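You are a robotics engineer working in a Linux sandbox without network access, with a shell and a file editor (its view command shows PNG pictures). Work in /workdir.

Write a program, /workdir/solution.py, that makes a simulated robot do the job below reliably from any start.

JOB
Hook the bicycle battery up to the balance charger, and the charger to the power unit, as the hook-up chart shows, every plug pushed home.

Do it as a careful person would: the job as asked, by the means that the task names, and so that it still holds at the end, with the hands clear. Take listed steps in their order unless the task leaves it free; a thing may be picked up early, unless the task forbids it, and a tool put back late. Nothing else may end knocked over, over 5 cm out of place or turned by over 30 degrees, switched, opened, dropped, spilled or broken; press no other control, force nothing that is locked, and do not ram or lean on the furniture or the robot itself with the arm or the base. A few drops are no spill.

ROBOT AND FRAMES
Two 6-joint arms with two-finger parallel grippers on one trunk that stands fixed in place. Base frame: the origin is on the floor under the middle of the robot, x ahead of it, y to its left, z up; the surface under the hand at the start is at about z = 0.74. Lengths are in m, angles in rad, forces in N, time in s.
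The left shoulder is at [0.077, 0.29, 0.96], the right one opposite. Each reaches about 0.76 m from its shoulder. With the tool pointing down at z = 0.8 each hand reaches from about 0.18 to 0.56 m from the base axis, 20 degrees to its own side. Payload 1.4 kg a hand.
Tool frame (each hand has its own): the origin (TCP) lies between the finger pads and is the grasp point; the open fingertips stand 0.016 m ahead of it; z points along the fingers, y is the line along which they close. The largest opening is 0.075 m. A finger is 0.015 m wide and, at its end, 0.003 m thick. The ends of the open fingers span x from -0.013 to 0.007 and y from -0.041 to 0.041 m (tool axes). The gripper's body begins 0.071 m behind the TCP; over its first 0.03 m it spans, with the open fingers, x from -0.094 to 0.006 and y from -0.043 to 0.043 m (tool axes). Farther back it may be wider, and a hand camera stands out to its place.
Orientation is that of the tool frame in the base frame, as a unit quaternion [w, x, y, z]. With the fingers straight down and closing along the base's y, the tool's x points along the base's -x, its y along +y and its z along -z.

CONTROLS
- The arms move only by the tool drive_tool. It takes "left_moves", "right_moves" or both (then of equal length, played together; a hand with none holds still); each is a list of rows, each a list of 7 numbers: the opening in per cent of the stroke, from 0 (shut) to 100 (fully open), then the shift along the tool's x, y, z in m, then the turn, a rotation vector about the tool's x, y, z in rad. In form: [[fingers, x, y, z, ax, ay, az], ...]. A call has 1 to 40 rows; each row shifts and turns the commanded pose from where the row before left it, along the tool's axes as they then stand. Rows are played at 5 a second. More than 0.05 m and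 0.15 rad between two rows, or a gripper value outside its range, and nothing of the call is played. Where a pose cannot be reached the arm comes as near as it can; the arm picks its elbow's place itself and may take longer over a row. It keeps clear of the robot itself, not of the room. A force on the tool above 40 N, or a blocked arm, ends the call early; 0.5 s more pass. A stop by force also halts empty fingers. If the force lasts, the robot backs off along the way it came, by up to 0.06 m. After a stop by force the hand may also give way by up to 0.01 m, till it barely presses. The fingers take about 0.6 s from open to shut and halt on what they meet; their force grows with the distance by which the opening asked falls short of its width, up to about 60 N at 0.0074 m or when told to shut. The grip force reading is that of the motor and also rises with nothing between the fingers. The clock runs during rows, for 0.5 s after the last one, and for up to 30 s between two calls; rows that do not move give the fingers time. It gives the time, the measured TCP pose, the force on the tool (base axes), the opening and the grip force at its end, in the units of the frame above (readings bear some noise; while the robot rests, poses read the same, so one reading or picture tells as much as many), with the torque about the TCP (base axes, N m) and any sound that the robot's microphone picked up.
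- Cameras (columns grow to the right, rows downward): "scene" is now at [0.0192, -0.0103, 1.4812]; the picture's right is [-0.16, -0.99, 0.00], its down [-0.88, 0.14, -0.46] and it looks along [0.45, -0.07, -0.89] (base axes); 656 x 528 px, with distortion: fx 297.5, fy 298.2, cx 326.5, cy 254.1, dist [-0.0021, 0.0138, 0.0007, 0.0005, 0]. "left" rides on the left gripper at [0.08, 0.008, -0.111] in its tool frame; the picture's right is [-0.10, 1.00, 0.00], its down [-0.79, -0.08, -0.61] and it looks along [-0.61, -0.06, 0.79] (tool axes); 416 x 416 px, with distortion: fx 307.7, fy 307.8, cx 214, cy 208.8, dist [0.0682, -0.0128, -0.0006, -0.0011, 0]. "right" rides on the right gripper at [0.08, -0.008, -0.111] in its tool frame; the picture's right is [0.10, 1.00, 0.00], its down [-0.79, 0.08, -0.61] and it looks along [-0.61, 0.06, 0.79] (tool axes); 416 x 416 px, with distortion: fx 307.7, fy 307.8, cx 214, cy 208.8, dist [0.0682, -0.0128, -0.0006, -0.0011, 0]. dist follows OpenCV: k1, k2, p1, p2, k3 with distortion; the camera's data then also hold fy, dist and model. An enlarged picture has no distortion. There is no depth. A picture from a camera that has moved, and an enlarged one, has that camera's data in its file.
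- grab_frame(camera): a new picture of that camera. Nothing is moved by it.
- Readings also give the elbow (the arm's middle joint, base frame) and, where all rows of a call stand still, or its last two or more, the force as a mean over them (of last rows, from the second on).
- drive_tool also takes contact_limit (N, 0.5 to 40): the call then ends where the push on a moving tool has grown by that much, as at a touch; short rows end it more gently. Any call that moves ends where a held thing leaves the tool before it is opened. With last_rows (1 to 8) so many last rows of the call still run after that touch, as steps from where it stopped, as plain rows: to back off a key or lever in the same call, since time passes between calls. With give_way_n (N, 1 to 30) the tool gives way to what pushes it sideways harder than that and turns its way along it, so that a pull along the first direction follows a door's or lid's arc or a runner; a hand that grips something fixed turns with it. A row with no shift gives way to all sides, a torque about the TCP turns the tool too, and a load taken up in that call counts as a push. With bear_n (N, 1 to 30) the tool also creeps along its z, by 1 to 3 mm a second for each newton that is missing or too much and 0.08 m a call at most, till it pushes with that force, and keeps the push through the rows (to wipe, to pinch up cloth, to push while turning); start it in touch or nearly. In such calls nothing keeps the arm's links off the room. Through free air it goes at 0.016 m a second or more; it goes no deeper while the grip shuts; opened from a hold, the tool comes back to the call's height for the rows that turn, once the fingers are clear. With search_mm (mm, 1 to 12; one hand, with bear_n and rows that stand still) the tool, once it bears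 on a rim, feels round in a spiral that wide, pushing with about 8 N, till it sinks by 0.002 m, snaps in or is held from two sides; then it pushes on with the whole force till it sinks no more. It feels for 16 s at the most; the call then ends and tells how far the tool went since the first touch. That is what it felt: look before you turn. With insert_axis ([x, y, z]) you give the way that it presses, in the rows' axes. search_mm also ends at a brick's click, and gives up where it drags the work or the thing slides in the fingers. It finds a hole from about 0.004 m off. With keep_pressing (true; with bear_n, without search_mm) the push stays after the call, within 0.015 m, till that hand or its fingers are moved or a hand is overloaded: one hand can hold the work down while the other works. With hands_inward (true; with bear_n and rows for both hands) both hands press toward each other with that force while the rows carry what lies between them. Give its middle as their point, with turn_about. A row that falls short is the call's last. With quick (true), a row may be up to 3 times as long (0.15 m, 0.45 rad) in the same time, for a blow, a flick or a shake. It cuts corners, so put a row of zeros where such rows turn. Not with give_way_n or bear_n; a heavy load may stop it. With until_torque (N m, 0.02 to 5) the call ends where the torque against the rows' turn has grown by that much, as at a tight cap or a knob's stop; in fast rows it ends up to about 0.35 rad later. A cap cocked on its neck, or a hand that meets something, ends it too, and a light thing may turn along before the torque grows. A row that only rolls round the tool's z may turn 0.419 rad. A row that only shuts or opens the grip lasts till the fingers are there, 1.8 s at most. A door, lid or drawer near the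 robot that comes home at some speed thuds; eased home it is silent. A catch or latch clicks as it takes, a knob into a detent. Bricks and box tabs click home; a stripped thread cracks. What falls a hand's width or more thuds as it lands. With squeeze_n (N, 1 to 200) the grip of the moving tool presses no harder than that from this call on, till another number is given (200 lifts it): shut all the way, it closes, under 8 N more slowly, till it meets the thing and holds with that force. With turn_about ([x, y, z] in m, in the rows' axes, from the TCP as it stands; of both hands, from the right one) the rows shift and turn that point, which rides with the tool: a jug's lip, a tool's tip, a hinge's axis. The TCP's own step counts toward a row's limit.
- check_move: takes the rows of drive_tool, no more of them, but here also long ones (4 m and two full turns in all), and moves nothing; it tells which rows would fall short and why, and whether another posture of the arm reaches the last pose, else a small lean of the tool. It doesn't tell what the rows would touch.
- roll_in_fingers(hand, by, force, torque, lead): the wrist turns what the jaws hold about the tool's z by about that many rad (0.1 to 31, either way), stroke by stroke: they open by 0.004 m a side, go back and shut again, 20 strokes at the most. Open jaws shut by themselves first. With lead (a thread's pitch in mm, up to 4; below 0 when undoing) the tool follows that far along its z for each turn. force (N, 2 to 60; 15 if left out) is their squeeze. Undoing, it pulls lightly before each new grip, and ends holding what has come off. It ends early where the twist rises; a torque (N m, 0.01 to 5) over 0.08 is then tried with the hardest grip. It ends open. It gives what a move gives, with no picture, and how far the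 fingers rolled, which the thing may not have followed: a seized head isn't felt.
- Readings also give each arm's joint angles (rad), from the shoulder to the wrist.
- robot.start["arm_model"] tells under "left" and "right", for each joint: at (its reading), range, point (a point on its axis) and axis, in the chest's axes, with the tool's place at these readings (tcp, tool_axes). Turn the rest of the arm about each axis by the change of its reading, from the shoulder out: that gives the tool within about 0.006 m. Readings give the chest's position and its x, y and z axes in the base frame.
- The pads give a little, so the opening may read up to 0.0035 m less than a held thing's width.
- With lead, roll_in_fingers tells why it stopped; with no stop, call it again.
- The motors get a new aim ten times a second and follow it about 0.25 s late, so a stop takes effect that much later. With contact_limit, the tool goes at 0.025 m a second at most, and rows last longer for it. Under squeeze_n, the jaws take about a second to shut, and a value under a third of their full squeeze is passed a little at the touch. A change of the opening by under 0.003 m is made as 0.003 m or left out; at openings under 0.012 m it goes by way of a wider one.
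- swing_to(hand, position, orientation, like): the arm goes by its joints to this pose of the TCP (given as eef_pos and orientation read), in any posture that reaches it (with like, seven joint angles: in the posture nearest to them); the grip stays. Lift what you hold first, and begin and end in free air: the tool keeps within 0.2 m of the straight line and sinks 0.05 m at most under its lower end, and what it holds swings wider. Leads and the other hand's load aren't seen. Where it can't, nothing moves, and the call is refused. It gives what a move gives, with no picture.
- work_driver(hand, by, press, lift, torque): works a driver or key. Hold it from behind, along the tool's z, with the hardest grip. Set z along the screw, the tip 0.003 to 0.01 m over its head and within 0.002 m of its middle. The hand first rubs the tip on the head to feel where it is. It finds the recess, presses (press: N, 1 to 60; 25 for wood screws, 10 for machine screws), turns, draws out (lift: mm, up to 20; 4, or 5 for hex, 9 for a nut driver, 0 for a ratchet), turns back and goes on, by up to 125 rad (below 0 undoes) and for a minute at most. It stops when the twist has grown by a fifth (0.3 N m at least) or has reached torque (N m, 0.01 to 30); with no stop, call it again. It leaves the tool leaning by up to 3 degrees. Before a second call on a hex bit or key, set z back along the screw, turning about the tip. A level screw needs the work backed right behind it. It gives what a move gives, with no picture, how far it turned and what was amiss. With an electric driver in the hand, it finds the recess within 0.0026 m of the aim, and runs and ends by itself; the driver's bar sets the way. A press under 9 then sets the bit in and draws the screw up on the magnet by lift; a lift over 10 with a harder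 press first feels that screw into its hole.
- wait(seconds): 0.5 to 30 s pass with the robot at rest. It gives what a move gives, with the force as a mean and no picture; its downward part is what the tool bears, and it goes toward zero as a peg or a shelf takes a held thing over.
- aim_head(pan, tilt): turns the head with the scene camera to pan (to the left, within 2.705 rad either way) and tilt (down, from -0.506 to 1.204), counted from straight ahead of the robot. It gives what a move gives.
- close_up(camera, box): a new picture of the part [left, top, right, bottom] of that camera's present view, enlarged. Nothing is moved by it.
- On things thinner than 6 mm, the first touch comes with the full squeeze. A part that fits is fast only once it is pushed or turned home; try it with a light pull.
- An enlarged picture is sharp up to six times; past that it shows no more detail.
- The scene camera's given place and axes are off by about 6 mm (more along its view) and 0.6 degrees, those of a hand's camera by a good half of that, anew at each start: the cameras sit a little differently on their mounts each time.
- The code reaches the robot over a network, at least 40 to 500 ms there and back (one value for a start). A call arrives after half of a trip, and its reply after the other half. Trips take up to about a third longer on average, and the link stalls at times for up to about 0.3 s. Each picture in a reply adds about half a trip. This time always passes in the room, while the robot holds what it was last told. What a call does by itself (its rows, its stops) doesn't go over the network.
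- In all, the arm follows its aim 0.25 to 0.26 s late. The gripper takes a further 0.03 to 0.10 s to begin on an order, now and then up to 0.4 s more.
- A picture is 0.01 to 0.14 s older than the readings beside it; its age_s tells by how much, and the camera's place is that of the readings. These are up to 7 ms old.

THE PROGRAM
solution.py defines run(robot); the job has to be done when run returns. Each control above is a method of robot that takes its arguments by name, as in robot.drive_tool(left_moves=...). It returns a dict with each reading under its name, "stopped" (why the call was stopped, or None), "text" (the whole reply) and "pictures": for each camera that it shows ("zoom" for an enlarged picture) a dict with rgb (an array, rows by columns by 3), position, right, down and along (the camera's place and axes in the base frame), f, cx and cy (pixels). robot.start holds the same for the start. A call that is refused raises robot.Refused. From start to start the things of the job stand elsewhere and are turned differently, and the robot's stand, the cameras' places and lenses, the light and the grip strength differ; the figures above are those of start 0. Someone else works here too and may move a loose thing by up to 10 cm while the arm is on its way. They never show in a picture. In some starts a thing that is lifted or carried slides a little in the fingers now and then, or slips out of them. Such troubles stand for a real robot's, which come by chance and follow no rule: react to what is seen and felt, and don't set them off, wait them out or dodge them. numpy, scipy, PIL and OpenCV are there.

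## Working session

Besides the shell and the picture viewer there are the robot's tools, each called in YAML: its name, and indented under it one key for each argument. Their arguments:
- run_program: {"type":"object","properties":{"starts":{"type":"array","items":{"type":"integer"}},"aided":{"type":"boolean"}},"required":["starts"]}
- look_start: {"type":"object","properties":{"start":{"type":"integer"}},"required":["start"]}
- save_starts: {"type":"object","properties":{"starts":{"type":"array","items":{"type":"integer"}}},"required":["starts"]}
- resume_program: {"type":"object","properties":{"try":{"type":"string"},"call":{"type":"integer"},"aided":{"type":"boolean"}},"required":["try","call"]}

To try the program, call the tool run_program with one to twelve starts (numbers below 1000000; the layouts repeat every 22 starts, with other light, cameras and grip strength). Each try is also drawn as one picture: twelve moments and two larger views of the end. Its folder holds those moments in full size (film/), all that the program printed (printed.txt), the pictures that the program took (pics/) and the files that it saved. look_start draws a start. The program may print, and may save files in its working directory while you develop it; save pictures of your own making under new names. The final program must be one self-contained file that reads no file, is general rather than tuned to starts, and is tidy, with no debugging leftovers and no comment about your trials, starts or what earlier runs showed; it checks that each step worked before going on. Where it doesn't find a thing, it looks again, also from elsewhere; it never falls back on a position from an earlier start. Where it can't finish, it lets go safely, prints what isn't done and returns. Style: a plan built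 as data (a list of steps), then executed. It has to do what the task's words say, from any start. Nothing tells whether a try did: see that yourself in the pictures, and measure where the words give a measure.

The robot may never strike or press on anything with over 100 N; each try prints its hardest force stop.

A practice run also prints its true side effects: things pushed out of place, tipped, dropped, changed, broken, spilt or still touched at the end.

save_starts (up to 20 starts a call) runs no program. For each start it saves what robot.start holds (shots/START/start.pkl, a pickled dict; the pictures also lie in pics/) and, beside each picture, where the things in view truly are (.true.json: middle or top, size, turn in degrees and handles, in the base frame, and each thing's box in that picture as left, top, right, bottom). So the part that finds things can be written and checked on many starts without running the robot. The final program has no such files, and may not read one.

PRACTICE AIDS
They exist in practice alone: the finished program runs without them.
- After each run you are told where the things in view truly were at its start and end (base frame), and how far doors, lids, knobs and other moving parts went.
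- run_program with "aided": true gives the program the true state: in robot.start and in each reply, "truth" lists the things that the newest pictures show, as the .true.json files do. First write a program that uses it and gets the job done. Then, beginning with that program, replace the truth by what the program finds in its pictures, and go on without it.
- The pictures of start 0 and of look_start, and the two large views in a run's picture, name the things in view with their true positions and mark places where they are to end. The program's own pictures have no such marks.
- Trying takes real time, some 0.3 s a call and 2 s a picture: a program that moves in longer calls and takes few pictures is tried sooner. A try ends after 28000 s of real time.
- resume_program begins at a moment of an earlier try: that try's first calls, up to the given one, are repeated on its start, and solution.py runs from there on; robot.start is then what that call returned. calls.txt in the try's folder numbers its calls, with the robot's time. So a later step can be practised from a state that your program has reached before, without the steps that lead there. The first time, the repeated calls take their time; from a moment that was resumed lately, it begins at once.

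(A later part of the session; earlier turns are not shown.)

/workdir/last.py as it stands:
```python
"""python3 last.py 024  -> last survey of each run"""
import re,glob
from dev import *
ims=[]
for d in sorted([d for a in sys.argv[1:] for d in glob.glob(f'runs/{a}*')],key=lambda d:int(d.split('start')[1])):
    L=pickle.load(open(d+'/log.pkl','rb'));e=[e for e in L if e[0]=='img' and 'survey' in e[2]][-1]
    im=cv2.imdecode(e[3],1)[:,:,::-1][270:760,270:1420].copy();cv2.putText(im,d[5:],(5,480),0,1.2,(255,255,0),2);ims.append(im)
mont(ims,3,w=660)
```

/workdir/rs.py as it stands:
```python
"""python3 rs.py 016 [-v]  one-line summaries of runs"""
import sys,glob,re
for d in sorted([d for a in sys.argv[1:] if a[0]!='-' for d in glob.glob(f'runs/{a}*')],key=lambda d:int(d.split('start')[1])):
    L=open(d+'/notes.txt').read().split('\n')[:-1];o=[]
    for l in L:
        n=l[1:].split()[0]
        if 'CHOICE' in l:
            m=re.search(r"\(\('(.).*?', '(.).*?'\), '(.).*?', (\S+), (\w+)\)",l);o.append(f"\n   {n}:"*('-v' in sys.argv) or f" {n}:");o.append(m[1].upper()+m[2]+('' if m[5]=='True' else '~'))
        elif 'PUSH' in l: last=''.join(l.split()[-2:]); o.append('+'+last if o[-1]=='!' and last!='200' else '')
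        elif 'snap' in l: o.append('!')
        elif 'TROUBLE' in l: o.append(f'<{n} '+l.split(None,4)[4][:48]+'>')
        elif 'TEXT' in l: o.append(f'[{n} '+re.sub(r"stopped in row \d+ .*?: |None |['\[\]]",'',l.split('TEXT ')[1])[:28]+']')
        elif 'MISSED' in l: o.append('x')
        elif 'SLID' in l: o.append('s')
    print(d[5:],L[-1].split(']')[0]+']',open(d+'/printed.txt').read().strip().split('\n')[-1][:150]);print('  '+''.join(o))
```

run_program:
  starts: [142,164,121,122,123,124,125,126,127,128,129,131]

```text
start 142: the program ran to its end; ended at 623 s after 471 calls; force stops 0; side effects: none; picture: runs/035_start142/film.png
truly, at the start (base frame, m): red lead middle [0.255, 0.256, 0.743]; red plug middle [0.374, 0.238, 0.746], turned -122.0 degrees; red plug middle [0.324, 0.158, 0.746], turned -122.0 degrees; black lead middle [0.24, 0.056, 0.743]; black plug middle [0.346, 0.111, 0.746], turned -86.0 degrees; black plug middle [0.353, 0.017, 0.746], turned -86.0 degrees; yellow lead middle [0.264, -0.107, 0.747]; yellow plug middle [0.358, -0.044, 0.746], turned -95.0 degrees; yellow plug middle [0.349, -0.138, 0.746], turned -95.0 degrees; white lead middle [0.231, -0.222, 0.743]; white plug middle [0.295, -0.124, 0.746], turned -56.0 degrees; white plug middle [0.347, -0.202, 0.746], turned -56.0 degrees; grey bicycle battery middle [0.496, -0.238, 0.78], turned -91.0 degrees; blue balance charger middle [0.505, -0.03, 0.761], turned -90.0 degrees; green power unit middle [0.498, 0.223, 0.775], turned -92.0 degrees; teal cell middle [0.265, 0.423, 0.755], turned -90.0 degrees
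truly, at the end (base frame, m): red lead middle [0.348, 0.151, 0.751]; red plug middle [0.45, 0.249, 0.761], turned -90.0 degrees; red plug middle [0.449, 0.051, 0.761], turned -90.0 degrees; black lead middle [0.348, 0.094, 0.749]; black plug middle [0.45, 0.193, 0.761], turned -91.0 degrees; black plug middle [0.449, -0.003, 0.761], turned -90.0 degrees; yellow lead middle [0.36, -0.158, 0.754]; yellow plug middle [0.447, -0.057, 0.761], turned -90.0 degrees; yellow plug middle [0.447, -0.212, 0.761], turned -90.0 degrees; white lead middle [0.343, -0.191, 0.75]; white plug middle [0.446, -0.111, 0.761], turned -90.0 degrees; white plug middle [0.446, -0.267, 0.761], turned -91.0 degrees; teal cell middle [0.265, 0.423, 0.755], turned -90.0 degrees; teal cell middle [0.265, 0.459, 0.755], turned -90.0 degrees; teal cell middle [0.265, 0.495, 0.755], turned -90.0 degrees; teal cell middle [0.265, 0.531, 0.755], turned -90.0 degrees
All eight plugs are home.

start 164: the program ran to its end; ended at 674 s after 446 calls; force stops 0; side effects: none; picture: runs/035_start164/film.png
truly, at the start (base frame, m): red lead middle [0.255, 0.256, 0.743]; red plug middle [0.374, 0.238, 0.746], turned -122.0 degrees; red plug middle [0.324, 0.158, 0.746], turned -122.0 degrees; black lead middle [0.24, 0.056, 0.743]; black plug middle [0.346, 0.111, 0.746], turned -86.0 degrees; black plug middle [0.353, 0.017, 0.746], turned -86.0 degrees; yellow lead middle [0.264, -0.107, 0.747]; yellow plug middle [0.358, -0.044, 0.746], turned -95.0 degrees; yellow plug middle [0.349, -0.138, 0.746], turned -95.0 degrees; white lead middle [0.231, -0.222, 0.743]; white plug middle [0.295, -0.124, 0.746], turned -56.0 degrees; white plug middle [0.347, -0.202, 0.746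], turned -56.0 degrees; green power unit middle [0.498, 0.223, 0.775], turned -92.0 degrees; grey bicycle battery middle [0.496, -0.238, 0.78], turned -91.0 degrees; blue balance charger middle [0.505, -0.03, 0.761], turned -90.0 degrees; teal cell middle [0.265, 0.423, 0.755], turned -90.0 degrees
truly, at the end (base frame, m): red lead middle [0.348, 0.151, 0.751]; red plug middle [0.449, 0.248, 0.761], turned -90.0 degrees; red plug middle [0.449, 0.051, 0.761], turned -91.0 degrees; black lead middle [0.348, 0.095, 0.75]; black plug middle [0.449, 0.192, 0.761], turned -90.0 degrees; black plug middle [0.449, -0.003, 0.761], turned -90.0 degrees; yellow lead middle [0.361, -0.159, 0.754]; yellow plug middle [0.447, -0.057, 0.761], turned -90.0 degrees; yellow plug middle [0.447, -0.211, 0.761], turned -90.0 degrees; white lead middle [0.343, -0.188, 0.75]; white plug middle [0.446, -0.111, 0.761], turned -90.0 degrees; white plug middle [0.446, -0.267, 0.761], turned -91.0 degrees; teal cell middle [0.265, 0.423, 0.755], turned -90.0 degrees; teal cell middle [0.265, 0.459, 0.755], turned -90.0 degrees; teal cell middle [0.265, 0.495, 0.755], turned -90.0 degrees; teal cell middle [0.265, 0.531, 0.755], turned -90.0 degrees
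All eight plugs are home.

start 121: the program ran to its end; ended at 687 s after 429 calls; force stops 0; side effects: none; picture: runs/035_start121/film.png
truly, at the start (base frame, m): red lead middle [0.286, 0.297, 0.743]; red plug middle [0.4, 0.336, 0.746], turned -94.0 degrees; red plug middle [0.392, 0.242, 0.746], turned -94.0 degrees; black lead middle [0.292, 0.111, 0.743]; black plug middle [0.391, 0.177, 0.746], turned -79.0 degrees; black plug middle [0.409, 0.085, 0.746], turned -79.0 degrees; yellow lead middle [0.317, -0.022, 0.743]; yellow plug middle [0.423, 0.019, 0.746], turned -88.0 degrees; yellow plug middle [0.427, -0.075, 0.746], turned -88.0 degrees; white lead middle [0.258, -0.112, 0.742]; white plug middle [0.373, -0.089, 0.746], turned -102.0 degrees; white plug middle [0.352, -0.181, 0.746], turned -102.0 degrees; green power unit middle [0.543, 0.325, 0.775], turned -90.0 degrees; blue balance charger middle [0.555, 0.07, 0.761], turned -90.0 degrees; grey bicycle battery middle [0.555, -0.185, 0.78], turned -90.0 degrees; teal cell middle [0.315, 0.523, 0.755], turned -90.0 degrees
truly, at the end (base frame, m): red lead middle [0.399, 0.252, 0.751]; red plug middle [0.499, 0.352, 0.761], turned -90.0 degrees; red plug middle [0.5, 0.151, 0.761], turned -90.0 degrees; black lead middle [0.398, 0.195, 0.75]; black plug middle [0.5, 0.296, 0.761], turned -90.0 degrees; black plug middle [0.499, 0.097, 0.761], turned -90.0 degrees; yellow lead middle [0.399, -0.052, 0.751]; yellow plug middle [0.497, 0.043, 0.761], turned -90.0 degrees; yellow plug middle [0.497, -0.157, 0.761], turned -91.0 degrees; white lead middle [0.399, -0.109, 0.75]; white plug middle [0.496, -0.011, 0.761], turned -90.0 degrees; white plug middle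 [0.496, -0.213, 0.761], turned -90.0 degrees; teal cell middle [0.315, 0.523, 0.755], turned -90.0 degrees; teal cell middle [0.315, 0.559, 0.755], turned -90.0 degrees; teal cell middle [0.315, 0.595, 0.755], turned -90.0 degrees; cell rest middle [0.315, 0.595, 0.745], turned -90.0 degrees
All eight plugs are home.

start 122: the program ran to its end; ended at 679 s after 472 calls; force stops 0; side effects: none; picture: runs/035_start122/film.png
truly, at the start (base frame, m): red lead middle [0.389, 0.271, 0.743]; red plug middle [0.469, 0.36, 0.746], turned -65.0 degrees; red plug middle [0.509, 0.274, 0.746], turned -65.0 degrees; black lead middle [0.356, 0.14, 0.743]; black plug middle [0.474, 0.159, 0.746], turned -103.0 degrees; black plug middle [0.452, 0.069, 0.746], turned -104.0 degrees; yellow lead middle [0.396, 0.033, 0.744]; yellow plug middle [0.509, 0.007, 0.746], turned -127.0 degrees; yellow plug middle [0.455, -0.07, 0.746], turned -126.0 degrees; white lead middle [0.28, -0.084, 0.741]; white plug middle [0.395, -0.101, 0.746], turned -122.0 degrees; white plug middle [0.346, -0.181, 0.746], turned -122.0 degrees; teal cell middle [0.365, 0.523, 0.755], turned -90.0 degrees; teal cell middle [0.365, 0.559, 0.755], turned -90.0 degrees; teal cell middle [0.365, 0.595, 0.755], turned -90.0 degrees; cell rest middle [0.365, 0.595, 0.745], turned -90.0 degrees
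truly, at the end (base frame, m): red lead middle [0.447, 0.239, 0.751]; red plug middle [0.549, 0.332, 0.761], turned -90.0 degrees; red plug middle [0.55, 0.144, 0.761], turned -90.0 degrees; black lead middle [0.447, 0.181, 0.75]; black plug middle [0.55, 0.276, 0.761], turned -90.0 degrees; black plug middle [0.55, 0.09, 0.761], turned -90.0 degrees; yellow lead middle [0.451, -0.071, 0.751]; yellow plug middle [0.547, 0.035, 0.761], turned -90.0 degrees; yellow plug middle [0.547, -0.179, 0.761], turned -90.0 degrees; white lead middle [0.451, -0.127, 0.75]; white plug middle [0.546, -0.019, 0.761], turned -90.0 degrees; white plug middle [0.546, -0.234, 0.761], turned -92.0 degrees; teal cell middle [0.365, 0.523, 0.755], turned -90.0 degrees; teal cell middle [0.365, 0.559, 0.755], turned -90.0 degrees; teal cell middle [0.365, 0.595, 0.755], turned -90.0 degrees; cell rest middle [0.365, 0.595, 0.745], turned -90.0 degrees
All eight plugs are home.

start 123: the program ran to its end; ended at 563 s after 432 calls; force stops 0; side effects: none; picture: runs/035_start123/film.png
truly, at the start (base frame, m): red lead middle [0.369, 0.285, 0.743]; red plug middle [0.487, 0.268, 0.746], turned -121.0 degrees; red plug middle [0.438, 0.187, 0.746], turned -121.0 degrees; black lead middle [0.387, 0.093, 0.743]; black plug middle [0.5, 0.132, 0.746], turned -94.0 degrees; black plug middle [0.494, 0.039, 0.746], turned -94.0 degrees; yellow lead middle [0.336, 0.033, 0.744]; yellow plug middle [0.454, 0.081, 0.746], turned -89.0 degrees; yellow plug middle [0.431, -0.018, 0.746], turned -83.0 degrees; white lead middle [0.287, -0.156, 0.741]; white plug middle [0.404, -0.153, 0.746], turned -112.0 degrees; white plug middle [0.369, -0.24, 0.746], turned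 -112.0 degrees; grey bicycle battery middle [0.593, -0.21, 0.78], turned -85.0 degrees; blue balance charger middle [0.605, 0.02, 0.761], turned -90.0 degrees; green power unit middle [0.596, 0.259, 0.775], turned -92.0 degrees; teal cell middle [0.365, 0.473, 0.755], turned -90.0 degrees
truly, at the end (base frame, m): red lead middle [0.447, 0.196, 0.751]; red plug middle [0.549, 0.288, 0.761], turned -90.0 degrees; red plug middle [0.549, 0.101, 0.761], turned -90.0 degrees; black lead middle [0.446, 0.137, 0.75]; black plug middle [0.549, 0.232, 0.761], turned -90.0 degrees; black plug middle [0.549, 0.047, 0.761], turned -90.0 degrees; yellow lead middle [0.445, -0.093, 0.75]; yellow plug middle [0.547, -0.007, 0.761], turned -90.0 degrees; yellow plug middle [0.547, -0.178, 0.761], turned -90.0 degrees; white lead middle [0.445, -0.148, 0.751]; white plug middle [0.546, -0.061, 0.761], turned -89.0 degrees; white plug middle [0.546, -0.234, 0.761], turned -90.0 degrees; teal cell middle [0.365, 0.473, 0.755], turned -90.0 degrees; teal cell middle [0.365, 0.509, 0.755], turned -90.0 degrees; teal cell middle [0.365, 0.545, 0.755], turned -90.0 degrees; cell rest middle [0.365, 0.545, 0.745], turned -90.0 degrees
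All eight plugs are home.

start 124: the program ran to its end; ended at 732 s after 499 calls; force stops 0; side effects: none; picture: runs/035_start124/film.png
truly, at the start (base frame, m): red lead middle [0.29, 0.263, 0.742]; red plug middle [0.398, 0.315, 0.746], turned -87.0 degrees; red plug middle [0.402, 0.221, 0.746], turned -87.0 degrees; black lead middle [0.351, 0.15, 0.743]; black plug middle [0.468, 0.179, 0.746], turned -99.0 degrees; black plug middle [0.452, 0.086, 0.746], turned -98.0 degrees; yellow lead middle [0.371, 0.075, 0.744]; yellow plug middle [0.467, 0.14, 0.746], turned -81.0 degrees; yellow plug middle [0.487, 0.049, 0.746], turned -79.0 degrees; white lead middle [0.315, -0.124, 0.743]; white plug middle [0.367, -0.019, 0.746], turned -50.0 degrees; white plug middle [0.428, -0.092, 0.746], turned -50.0 degrees; green power unit middle [0.603, 0.335, 0.775], turned -88.0 degrees; grey bicycle battery middle [0.593, -0.179, 0.78], turned -88.0 degrees; teal cell middle [0.365, 0.523, 0.755], turned -90.0 degrees; blue balance charger middle [0.603, 0.069, 0.761], turned -91.0 degrees
truly, at the end (base frame, m): red lead middle [0.451, 0.258, 0.751]; red plug middle [0.55, 0.364, 0.761], turned -90.0 degrees; red plug middle [0.55, 0.149, 0.761], turned -90.0 degrees; black lead middle [0.451, 0.2, 0.749]; black plug middle [0.55, 0.309, 0.761], turned -90.0 degrees; black plug middle [0.549, 0.095, 0.761], turned -90.0 degrees; yellow lead middle [0.447, -0.055, 0.751]; yellow plug middle [0.547, 0.041, 0.761], turned -90.0 degrees; yellow plug middle [0.547, -0.149, 0.761], turned -90.0 degrees; white lead middle [0.446, -0.108, 0.75]; white plug middle [0.546, -0.013, 0.761], turned -90.0 degrees; white plug middle [0.545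, -0.204, 0.761], turned -96.0 degrees; teal cell middle [0.365, 0.523, 0.755], turned -90.0 degrees; teal cell middle [0.365, 0.559, 0.755], turned -90.0 degrees; teal cell middle [0.365, 0.595, 0.755], turned -90.0 degrees; cell rest middle [0.365, 0.595, 0.745], turned -90.0 degrees
All eight plugs are home.

start 125: the program ran to its end; ended at 629 s after 456 calls; force stops 0; side effects: none; picture: runs/035_start125/film.png
truly, at the start (base frame, m): red lead middle [0.284, 0.232, 0.743]; red plug middle [0.394, 0.282, 0.746], turned -89.0 degrees; red plug middle [0.396, 0.188, 0.746], turned -89.0 degrees; black lead middle [0.328, 0.11, 0.743]; black plug middle [0.443, 0.151, 0.746], turned -93.0 degrees; black plug middle [0.433, 0.051, 0.746], turned -92.0 degrees; yellow lead middle [0.336, 0.009, 0.744]; yellow plug middle [0.391, 0.126, 0.746], turned -45.0 degrees; yellow plug middle [0.454, 0.016, 0.746], turned -60.0 degrees; white lead middle [0.269, -0.208, 0.743]; white plug middle [0.377, -0.162, 0.746], turned -90.0 degrees; white plug middle [0.376, -0.256, 0.746], turned -90.0 degrees; grey bicycle battery middle [0.545, -0.209, 0.78], turned -88.0 degrees; blue balance charger middle [0.549, 0.01, 0.761], turned -93.0 degrees; green power unit middle [0.549, 0.251, 0.775], turned -87.0 degrees; teal cell middle [0.315, 0.473, 0.755], turned -90.0 degrees
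truly, at the end (base frame, m): red lead middle [0.397, 0.186, 0.751]; red plug middle [0.499, 0.281, 0.761], turned -90.0 degrees; red plug middle [0.499, 0.089, 0.761], turned -90.0 degrees; black lead middle [0.397, 0.128, 0.75]; black plug middle [0.499, 0.225, 0.761], turned -90.0 degrees; black plug middle [0.499, 0.035, 0.761], turned -90.0 degrees; yellow lead middle [0.394, -0.102, 0.751]; yellow plug middle [0.497, -0.019, 0.761], turned -90.0 degrees; yellow plug middle [0.497, -0.182, 0.761], turned -90.0 degrees; white lead middle [0.394, -0.157, 0.75]; white plug middle [0.496, -0.073, 0.761], turned -90.0 degrees; white plug middle [0.496, -0.238, 0.761], turned -90.0 degrees; teal cell middle [0.315, 0.473, 0.755], turned -90.0 degrees; teal cell middle [0.315, 0.509, 0.755], turned -90.0 degrees; teal cell middle [0.315, 0.545, 0.755], turned -90.0 degrees; cell rest middle [0.315, 0.545, 0.745], turned -90.0 degrees
All eight plugs are home.

start 126: the program ran to its end; ended at 648 s after 430 calls; force stops 0; side effects: none; picture: runs/035_start126/film.png
truly, at the start (base frame, m): red lead middle [0.332, 0.278, 0.743]; red plug middle [0.439, 0.332, 0.746], turned -87.0 degrees; red plug middle [0.445, 0.238, 0.746], turned -87.0 degrees; black lead middle [0.3, 0.091, 0.743]; black plug middle [0.405, 0.15, 0.746], turned -83.0 degrees; black plug middle [0.415, 0.057, 0.746], turned -83.0 degrees; yellow lead middle [0.304, -0.09, 0.744]; yellow plug middle [0.376, 0.003, 0.746], turned -61.0 degrees; yellow plug middle [0.422, -0.079, 0.746], turned -61.0 degrees; white lead middle [0.303, -0.171, 0.744]; white plug middle [0.419, -0.184, 0.746], turned -120.0 degrees; white plug middle [0.371, -0.266, 0.746],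 turned -120.0 degrees; blue balance charger middle [0.548, 0.023, 0.761], turned -92.0 degrees; green power unit middle [0.55, 0.266, 0.775], turned -90.0 degrees; grey bicycle battery middle [0.535, -0.224, 0.78], turned -93.0 degrees; teal cell middle [0.315, 0.473, 0.755], turned -90.0 degrees
truly, at the end (base frame, m): red lead middle [0.397, 0.2, 0.75]; red plug middle [0.499, 0.293, 0.761], turned -90.0 degrees; red plug middle [0.5, 0.103, 0.761], turned -91.0 degrees; black lead middle [0.397, 0.142, 0.751]; black plug middle [0.5, 0.237, 0.761], turned -90.0 degrees; black plug middle [0.5, 0.049, 0.761], turned -90.0 degrees; yellow lead middle [0.397, -0.102, 0.751]; yellow plug middle [0.497, -0.005, 0.761], turned -90.0 degrees; yellow plug middle [0.497, -0.197, 0.761], turned -90.0 degrees; white lead middle [0.398, -0.157, 0.749]; white plug middle [0.496, -0.059, 0.761], turned -90.0 degrees; white plug middle [0.496, -0.253, 0.761], turned -90.0 degrees; teal cell middle [0.315, 0.473, 0.755], turned -90.0 degrees; teal cell middle [0.315, 0.509, 0.755], turned -90.0 degrees; teal cell middle [0.315, 0.545, 0.755], turned -90.0 degrees; cell rest middle [0.315, 0.545, 0.745], turned -90.0 degrees
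All eight plugs are home.

start 127: the program ran to its end; ended at 697 s after 428 calls; force stops 0; side effects: none; picture: runs/035_start127/film.png
truly, at the start (base frame, m): red lead middle [0.36, 0.351, 0.743]; red plug middle [0.475, 0.383, 0.746], turned -98.0 degrees; red plug middle [0.463, 0.29, 0.746], turned -98.0 degrees; black lead middle [0.382, 0.133, 0.743]; black plug middle [0.49, 0.183, 0.746], turned -88.0 degrees; black plug middle [0.493, 0.089, 0.746], turned -86.0 degrees; yellow lead middle [0.39, 0.061, 0.744]; yellow plug middle [0.477, 0.141, 0.746], turned -71.0 degrees; yellow plug middle [0.508, 0.052, 0.746], turned -71.0 degrees; white lead middle [0.304, -0.122, 0.742]; white plug middle [0.418, -0.095, 0.746], turned -100.0 degrees; white plug middle [0.401, -0.188, 0.746], turned -100.0 degrees; green power unit middle [0.597, 0.321, 0.775], turned -89.0 degrees; blue balance charger middle [0.594, 0.084, 0.761], turned -90.0 degrees; teal cell middle [0.365, 0.523, 0.755], turned -90.0 degrees; grey bicycle battery middle [0.599, -0.16, 0.78], turned -92.0 degrees
truly, at the end (base frame, m): red lead middle [0.447, 0.259, 0.75]; red plug middle [0.549, 0.349, 0.761], turned -90.0 degrees; red plug middle [0.55, 0.165, 0.761], turned -90.0 degrees; black lead middle [0.446, 0.201, 0.751]; black plug middle [0.55, 0.293, 0.761], turned -90.0 degrees; black plug middle [0.55, 0.111, 0.761], turned -90.0 degrees; yellow lead middle [0.447, -0.038, 0.75]; yellow plug middle [0.547, 0.057, 0.761], turned -89.0 degrees; yellow plug middle [0.547, -0.134, 0.761], turned -90.0 degrees; white lead middle [0.447, -0.094, 0.751]; white plug middle [0.546, 0.003, 0.761], turned -90.0 degrees; white plug middle [0.546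, -0.19, 0.761], turned -91.0 degrees; teal cell middle [0.365, 0.523, 0.755], turned -90.0 degrees; teal cell middle [0.365, 0.559, 0.755], turned -90.0 degrees; teal cell middle [0.365, 0.595, 0.755], turned -90.0 degrees; cell rest middle [0.365, 0.595, 0.745], turned -90.0 degrees
All eight plugs are home.

start 128: the program ran to its end; ended at 602 s after 408 calls; force stops 0; side effects: none; picture: runs/035_start128/film.png
truly, at the start (base frame, m): red lead middle [0.344, 0.385, 0.743]; red plug middle [0.463, 0.369, 0.746], turned -121.0 degrees; red plug middle [0.415, 0.288, 0.746], turned -121.0 degrees; black lead middle [0.385, 0.171, 0.743]; black plug middle [0.491, 0.227, 0.746], turned -85.0 degrees; black plug middle [0.5, 0.134, 0.746], turned -85.0 degrees; yellow lead middle [0.385, 0.015, 0.743]; yellow plug middle [0.477, 0.088, 0.746], turned -72.0 degrees; yellow plug middle [0.5, -0.001, 0.746], turned -75.0 degrees; white lead middle [0.371, -0.098, 0.743]; white plug middle [0.474, -0.058, 0.746], turned -95.0 degrees; green power unit middle [0.595, 0.369, 0.775], turned -91.0 degrees; blue balance charger middle [0.6, 0.105, 0.761], turned -93.0 degrees; grey bicycle battery middle [0.601, -0.145, 0.78], turned -90.0 degrees; teal cell middle [0.365, 0.573, 0.755], turned -90.0 degrees; teal cell middle [0.365, 0.609, 0.755], turned -90.0 degrees
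truly, at the end (base frame, m): red lead middle [0.451, 0.291, 0.751]; red plug middle [0.549, 0.395, 0.761], turned -90.0 degrees; red plug middle [0.55, 0.185, 0.761], turned -90.0 degrees; black lead middle [0.45, 0.234, 0.75]; black plug middle [0.55, 0.34, 0.761], turned -90.0 degrees; black plug middle [0.55, 0.131, 0.761], turned -90.0 degrees; yellow lead middle [0.447, -0.019, 0.751]; yellow plug middle [0.547, 0.077, 0.761], turned -90.0 degrees; yellow plug middle [0.547, -0.117, 0.761], turned -91.0 degrees; white lead middle [0.448, -0.076, 0.75]; white plug middle [0.546, 0.023, 0.761], turned -90.0 degrees; white plug middle [0.546, -0.173, 0.761], turned -90.0 degrees; teal cell middle [0.365, 0.573, 0.755], turned -90.0 degrees; teal cell middle [0.365, 0.609, 0.755], turned -90.0 degrees; teal cell middle [0.365, 0.645, 0.755], turned -90.0 degrees; cell rest middle [0.365, 0.645, 0.745], turned -90.0 degrees
All eight plugs are home.

start 129: the program ran to its end; ended at 693 s after 429 calls; force stops 0; side effects: none; picture: runs/035_start129/film.png
truly, at the start (base frame, m): red lead middle [0.35, 0.367, 0.743]; red plug middle [0.464, 0.404, 0.746], turned -95.0 degrees; red plug middle [0.455, 0.31, 0.746], turned -95.0 degrees; black lead middle [0.414, 0.243, 0.743]; black plug middle [0.529, 0.275, 0.746], turned -98.0 degrees; black plug middle [0.517, 0.182, 0.746], turned -98.0 degrees; yellow lead middle [0.376, 0.081, 0.743]; yellow plug middle [0.485, 0.124, 0.746], turned -92.0 degrees; yellow plug middle [0.482, 0.03, 0.746], turned -92.0 degrees; white lead middle [0.332, -0.081, 0.743]; white plug middle [0.399, 0.015, 0.746], turned -58.0 degrees; white plug middle [0.448, -0.065, 0.746], turned -58.0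 degrees; green power unit middle [0.591, 0.379, 0.775], turned -90.0 degrees; blue balance charger middle [0.605, 0.12, 0.761], turned -90.0 degrees; torch middle [0.596, -0.477, 1.119], turned 0.0 degrees; teal cell middle [0.365, 0.573, 0.755], turned -90.0 degrees
truly, at the end (base frame, m): red lead middle [0.449, 0.304, 0.751]; red plug middle [0.549, 0.405, 0.761], turned -90.0 degrees; red plug middle [0.55, 0.201, 0.761], turned -90.0 degrees; black lead middle [0.449, 0.247, 0.75]; black plug middle [0.55, 0.349, 0.761], turned -90.0 degrees; black plug middle [0.549, 0.147, 0.761], turned -90.0 degrees; yellow lead middle [0.445, 0.003, 0.751]; yellow plug middle [0.547, 0.093, 0.761], turned -90.0 degrees; yellow plug middle [0.547, -0.085, 0.762], turned -90.0 degrees; white lead middle [0.446, -0.055, 0.75]; white plug middle [0.546, 0.039, 0.761], turned -90.0 degrees; white plug middle [0.546, -0.14, 0.761], turned -91.0 degrees; teal cell middle [0.365, 0.573, 0.755], turned -90.0 degrees; teal cell middle [0.365, 0.609, 0.755], turned -90.0 degrees; teal cell middle [0.365, 0.645, 0.755], turned -90.0 degrees; cell rest middle [0.365, 0.645, 0.745], turned -90.0 degrees
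All eight plugs are home.

start 131: the program ran to its end; ended at 564 s after 405 calls; force stops 0; side effects: none; picture: runs/035_start131/film.png
truly, at the start (base frame, m): red lead middle [0.316, 0.312, 0.743]; red plug middle [0.421, 0.37, 0.746], turned -84.0 degrees; red plug middle [0.43, 0.277, 0.746], turned -84.0 degrees; black lead middle [0.34, 0.171, 0.743]; black plug middle [0.457, 0.196, 0.746], turned -101.0 degrees; black plug middle [0.439, 0.104, 0.746], turned -101.0 degrees; yellow lead middle [0.366, -0.025, 0.745]; yellow plug middle [0.462, 0.045, 0.746], turned -76.0 degrees; yellow plug middle [0.48, -0.048, 0.746], turned -79.0 degrees; white lead middle [0.357, -0.132, 0.744]; white plug middle [0.467, -0.122, 0.746], turned -111.0 degrees; white plug middle [0.447, -0.218, 0.746], turned -112.0 degrees; green power unit middle [0.6, 0.326, 0.775], turned -88.0 degrees; teal cell middle [0.365, 0.523, 0.755], turned -90.0 degrees; grey bicycle battery middle [0.59, -0.188, 0.78], turned -91.0 degrees; teal cell middle [0.365, 0.559, 0.755], turned -90.0 degrees
truly, at the end (base frame, m): red lead middle [0.451, 0.252, 0.75]; red plug middle [0.549, 0.356, 0.761], turned -90.0 degrees; red plug middle [0.549, 0.145, 0.761], turned -90.0 degrees; black lead middle [0.45, 0.195, 0.751]; black plug middle [0.55, 0.3, 0.761], turned -90.0 degrees; black plug middle [0.549, 0.091, 0.761], turned -90.0 degrees; yellow lead middle [0.448, -0.061, 0.751]; yellow plug middle [0.547, 0.037, 0.761], turned -90.0 degrees; yellow plug middle [0.546, -0.162, 0.761], turned -95.0 degrees; white lead middle [0.449, -0.115, 0.75]; white plug middle [0.546, -0.017, 0.761], turned -90.0 degrees; white plug middle [0.546, -0.219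, 0.761], turned -90.0 degrees; teal cell middle [0.365, 0.523, 0.755], turned -90.0 degrees; teal cell middle [0.365, 0.559, 0.755], turned -90.0 degrees; teal cell middle [0.365, 0.595, 0.755], turned -90.0 degrees; cell rest middle [0.365, 0.595, 0.745], turned -90.0 degrees
All eight plugs are home.
```

```bash
cd /workdir && python3 rs.py 035 2>&1 | tail -60; python3 last.py 035; ls runs | tail -15
```

```text
035_start121 [429 686] All eight plugs are home.
   28:Bw~ 50:By! 94:Cws! 138:Cy! 181:Bw! 225:Cb!+202 271:Pr!+202 317:Pb~ 339:Cr!+202 385:Pb!+202
035_start122 [472 678] All eight plugs are home.
   26:Cb~ 49:Cy~ 72:Bw! 117:Cw~ 140:By! 183:Cy! 227:Cws! 271:Cb! 315:Pr!+202 361:Pb~ 383:Cr!+202 427:Pb!+202
035_start123 [432 563] All eight plugs are home.
   28:By~ 50:Cys! 96:Bw!+202 142:Cws! 188:Bys!+140 233:Cb! 277:Pr! 321:Cr!+202 366:Pbx!+202
035_start124 [499 731] All eight plugs are home.
   26:By~ 49:Cy~ 72:Bw!+140 114:Cw! 157:By!+140 203:Pb~ 226:Cy!+140 271:Cb!+202 317:Prx!+202 385:Cr~ 407:Cr!+202 455:Pb!
035_start125 [456 628] All eight plugs are home.
   28:By~ 51:Cy~ 72:Bw!+202 118:Cw!+202 167:By! 212:Cy! 258:Cb!+202 302:Prx! 368:Cr!+202 412:Pb!+202
035_start126 [430 647] All eight plugs are home.
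   26:Cw~ 48:Bw!+202 94:By!+140 138:Cw!+202 184:Cy! 228:Cb!+202 276:Pr! 320:Cr~ 341:Pb!+202 387:Cr!
035_start127 [428 695] All eight plugs are home.
   26:By~ 49:Cy!+140 89:Bw! 137:Cw! 184:By! 229:Cb!+202 275:Pr! 318:Cr~ 339:Pbs!+202 384:Cr!+202
035_start128 [408 601] All eight plugs are home.
   28:Cy!+140 72:By! 116:Bws! 160:Cw! 206:Cb!+202 251:Pr! 294:Cr!+202 340:Pb~ 363:Pb!+202
035_start129 [429 681] All eight plugs are home.
   26:Bw! 74:By~ 97:Cy! 142:Cw! 187:By!+140 231:Cb! 275:Pr!+202 322:Cr!+202 375:Pb!+202
035_start131 [405 564] All eight plugs are home.
   26:Cws! 68:Cy! 113:Bys!+202 160:Bw! 204:Cb!+202 250:Pr! 294:Cr~ 315:Pb! 360:Cr!+202
035_start142 [471 622] All eight plugs are home.
   26:Bw!+140 71:By~ 92:Cws! 136:Cy! 182:By! 224:Cb!+202 270:Prx! 335:Cr~ 356:Pb~ 379:Cr!+202 425:Pb!+202
035_start164 [446 672] All eight plugs are home.
   30:Bw! 76:By~ 99:Cws! 142:By! 184:Cy! 228:Cb! 271:Pr! 314:Cr~ 336:Pb~ 359:Cr!+202 405:Pb!
033_start119
033_start120
034_start120
035_start121
035_start122
035_start123
035_start124
035_start125
035_start126
035_start127
035_start128
035_start129
035_start131
035_start142
035_start164
```

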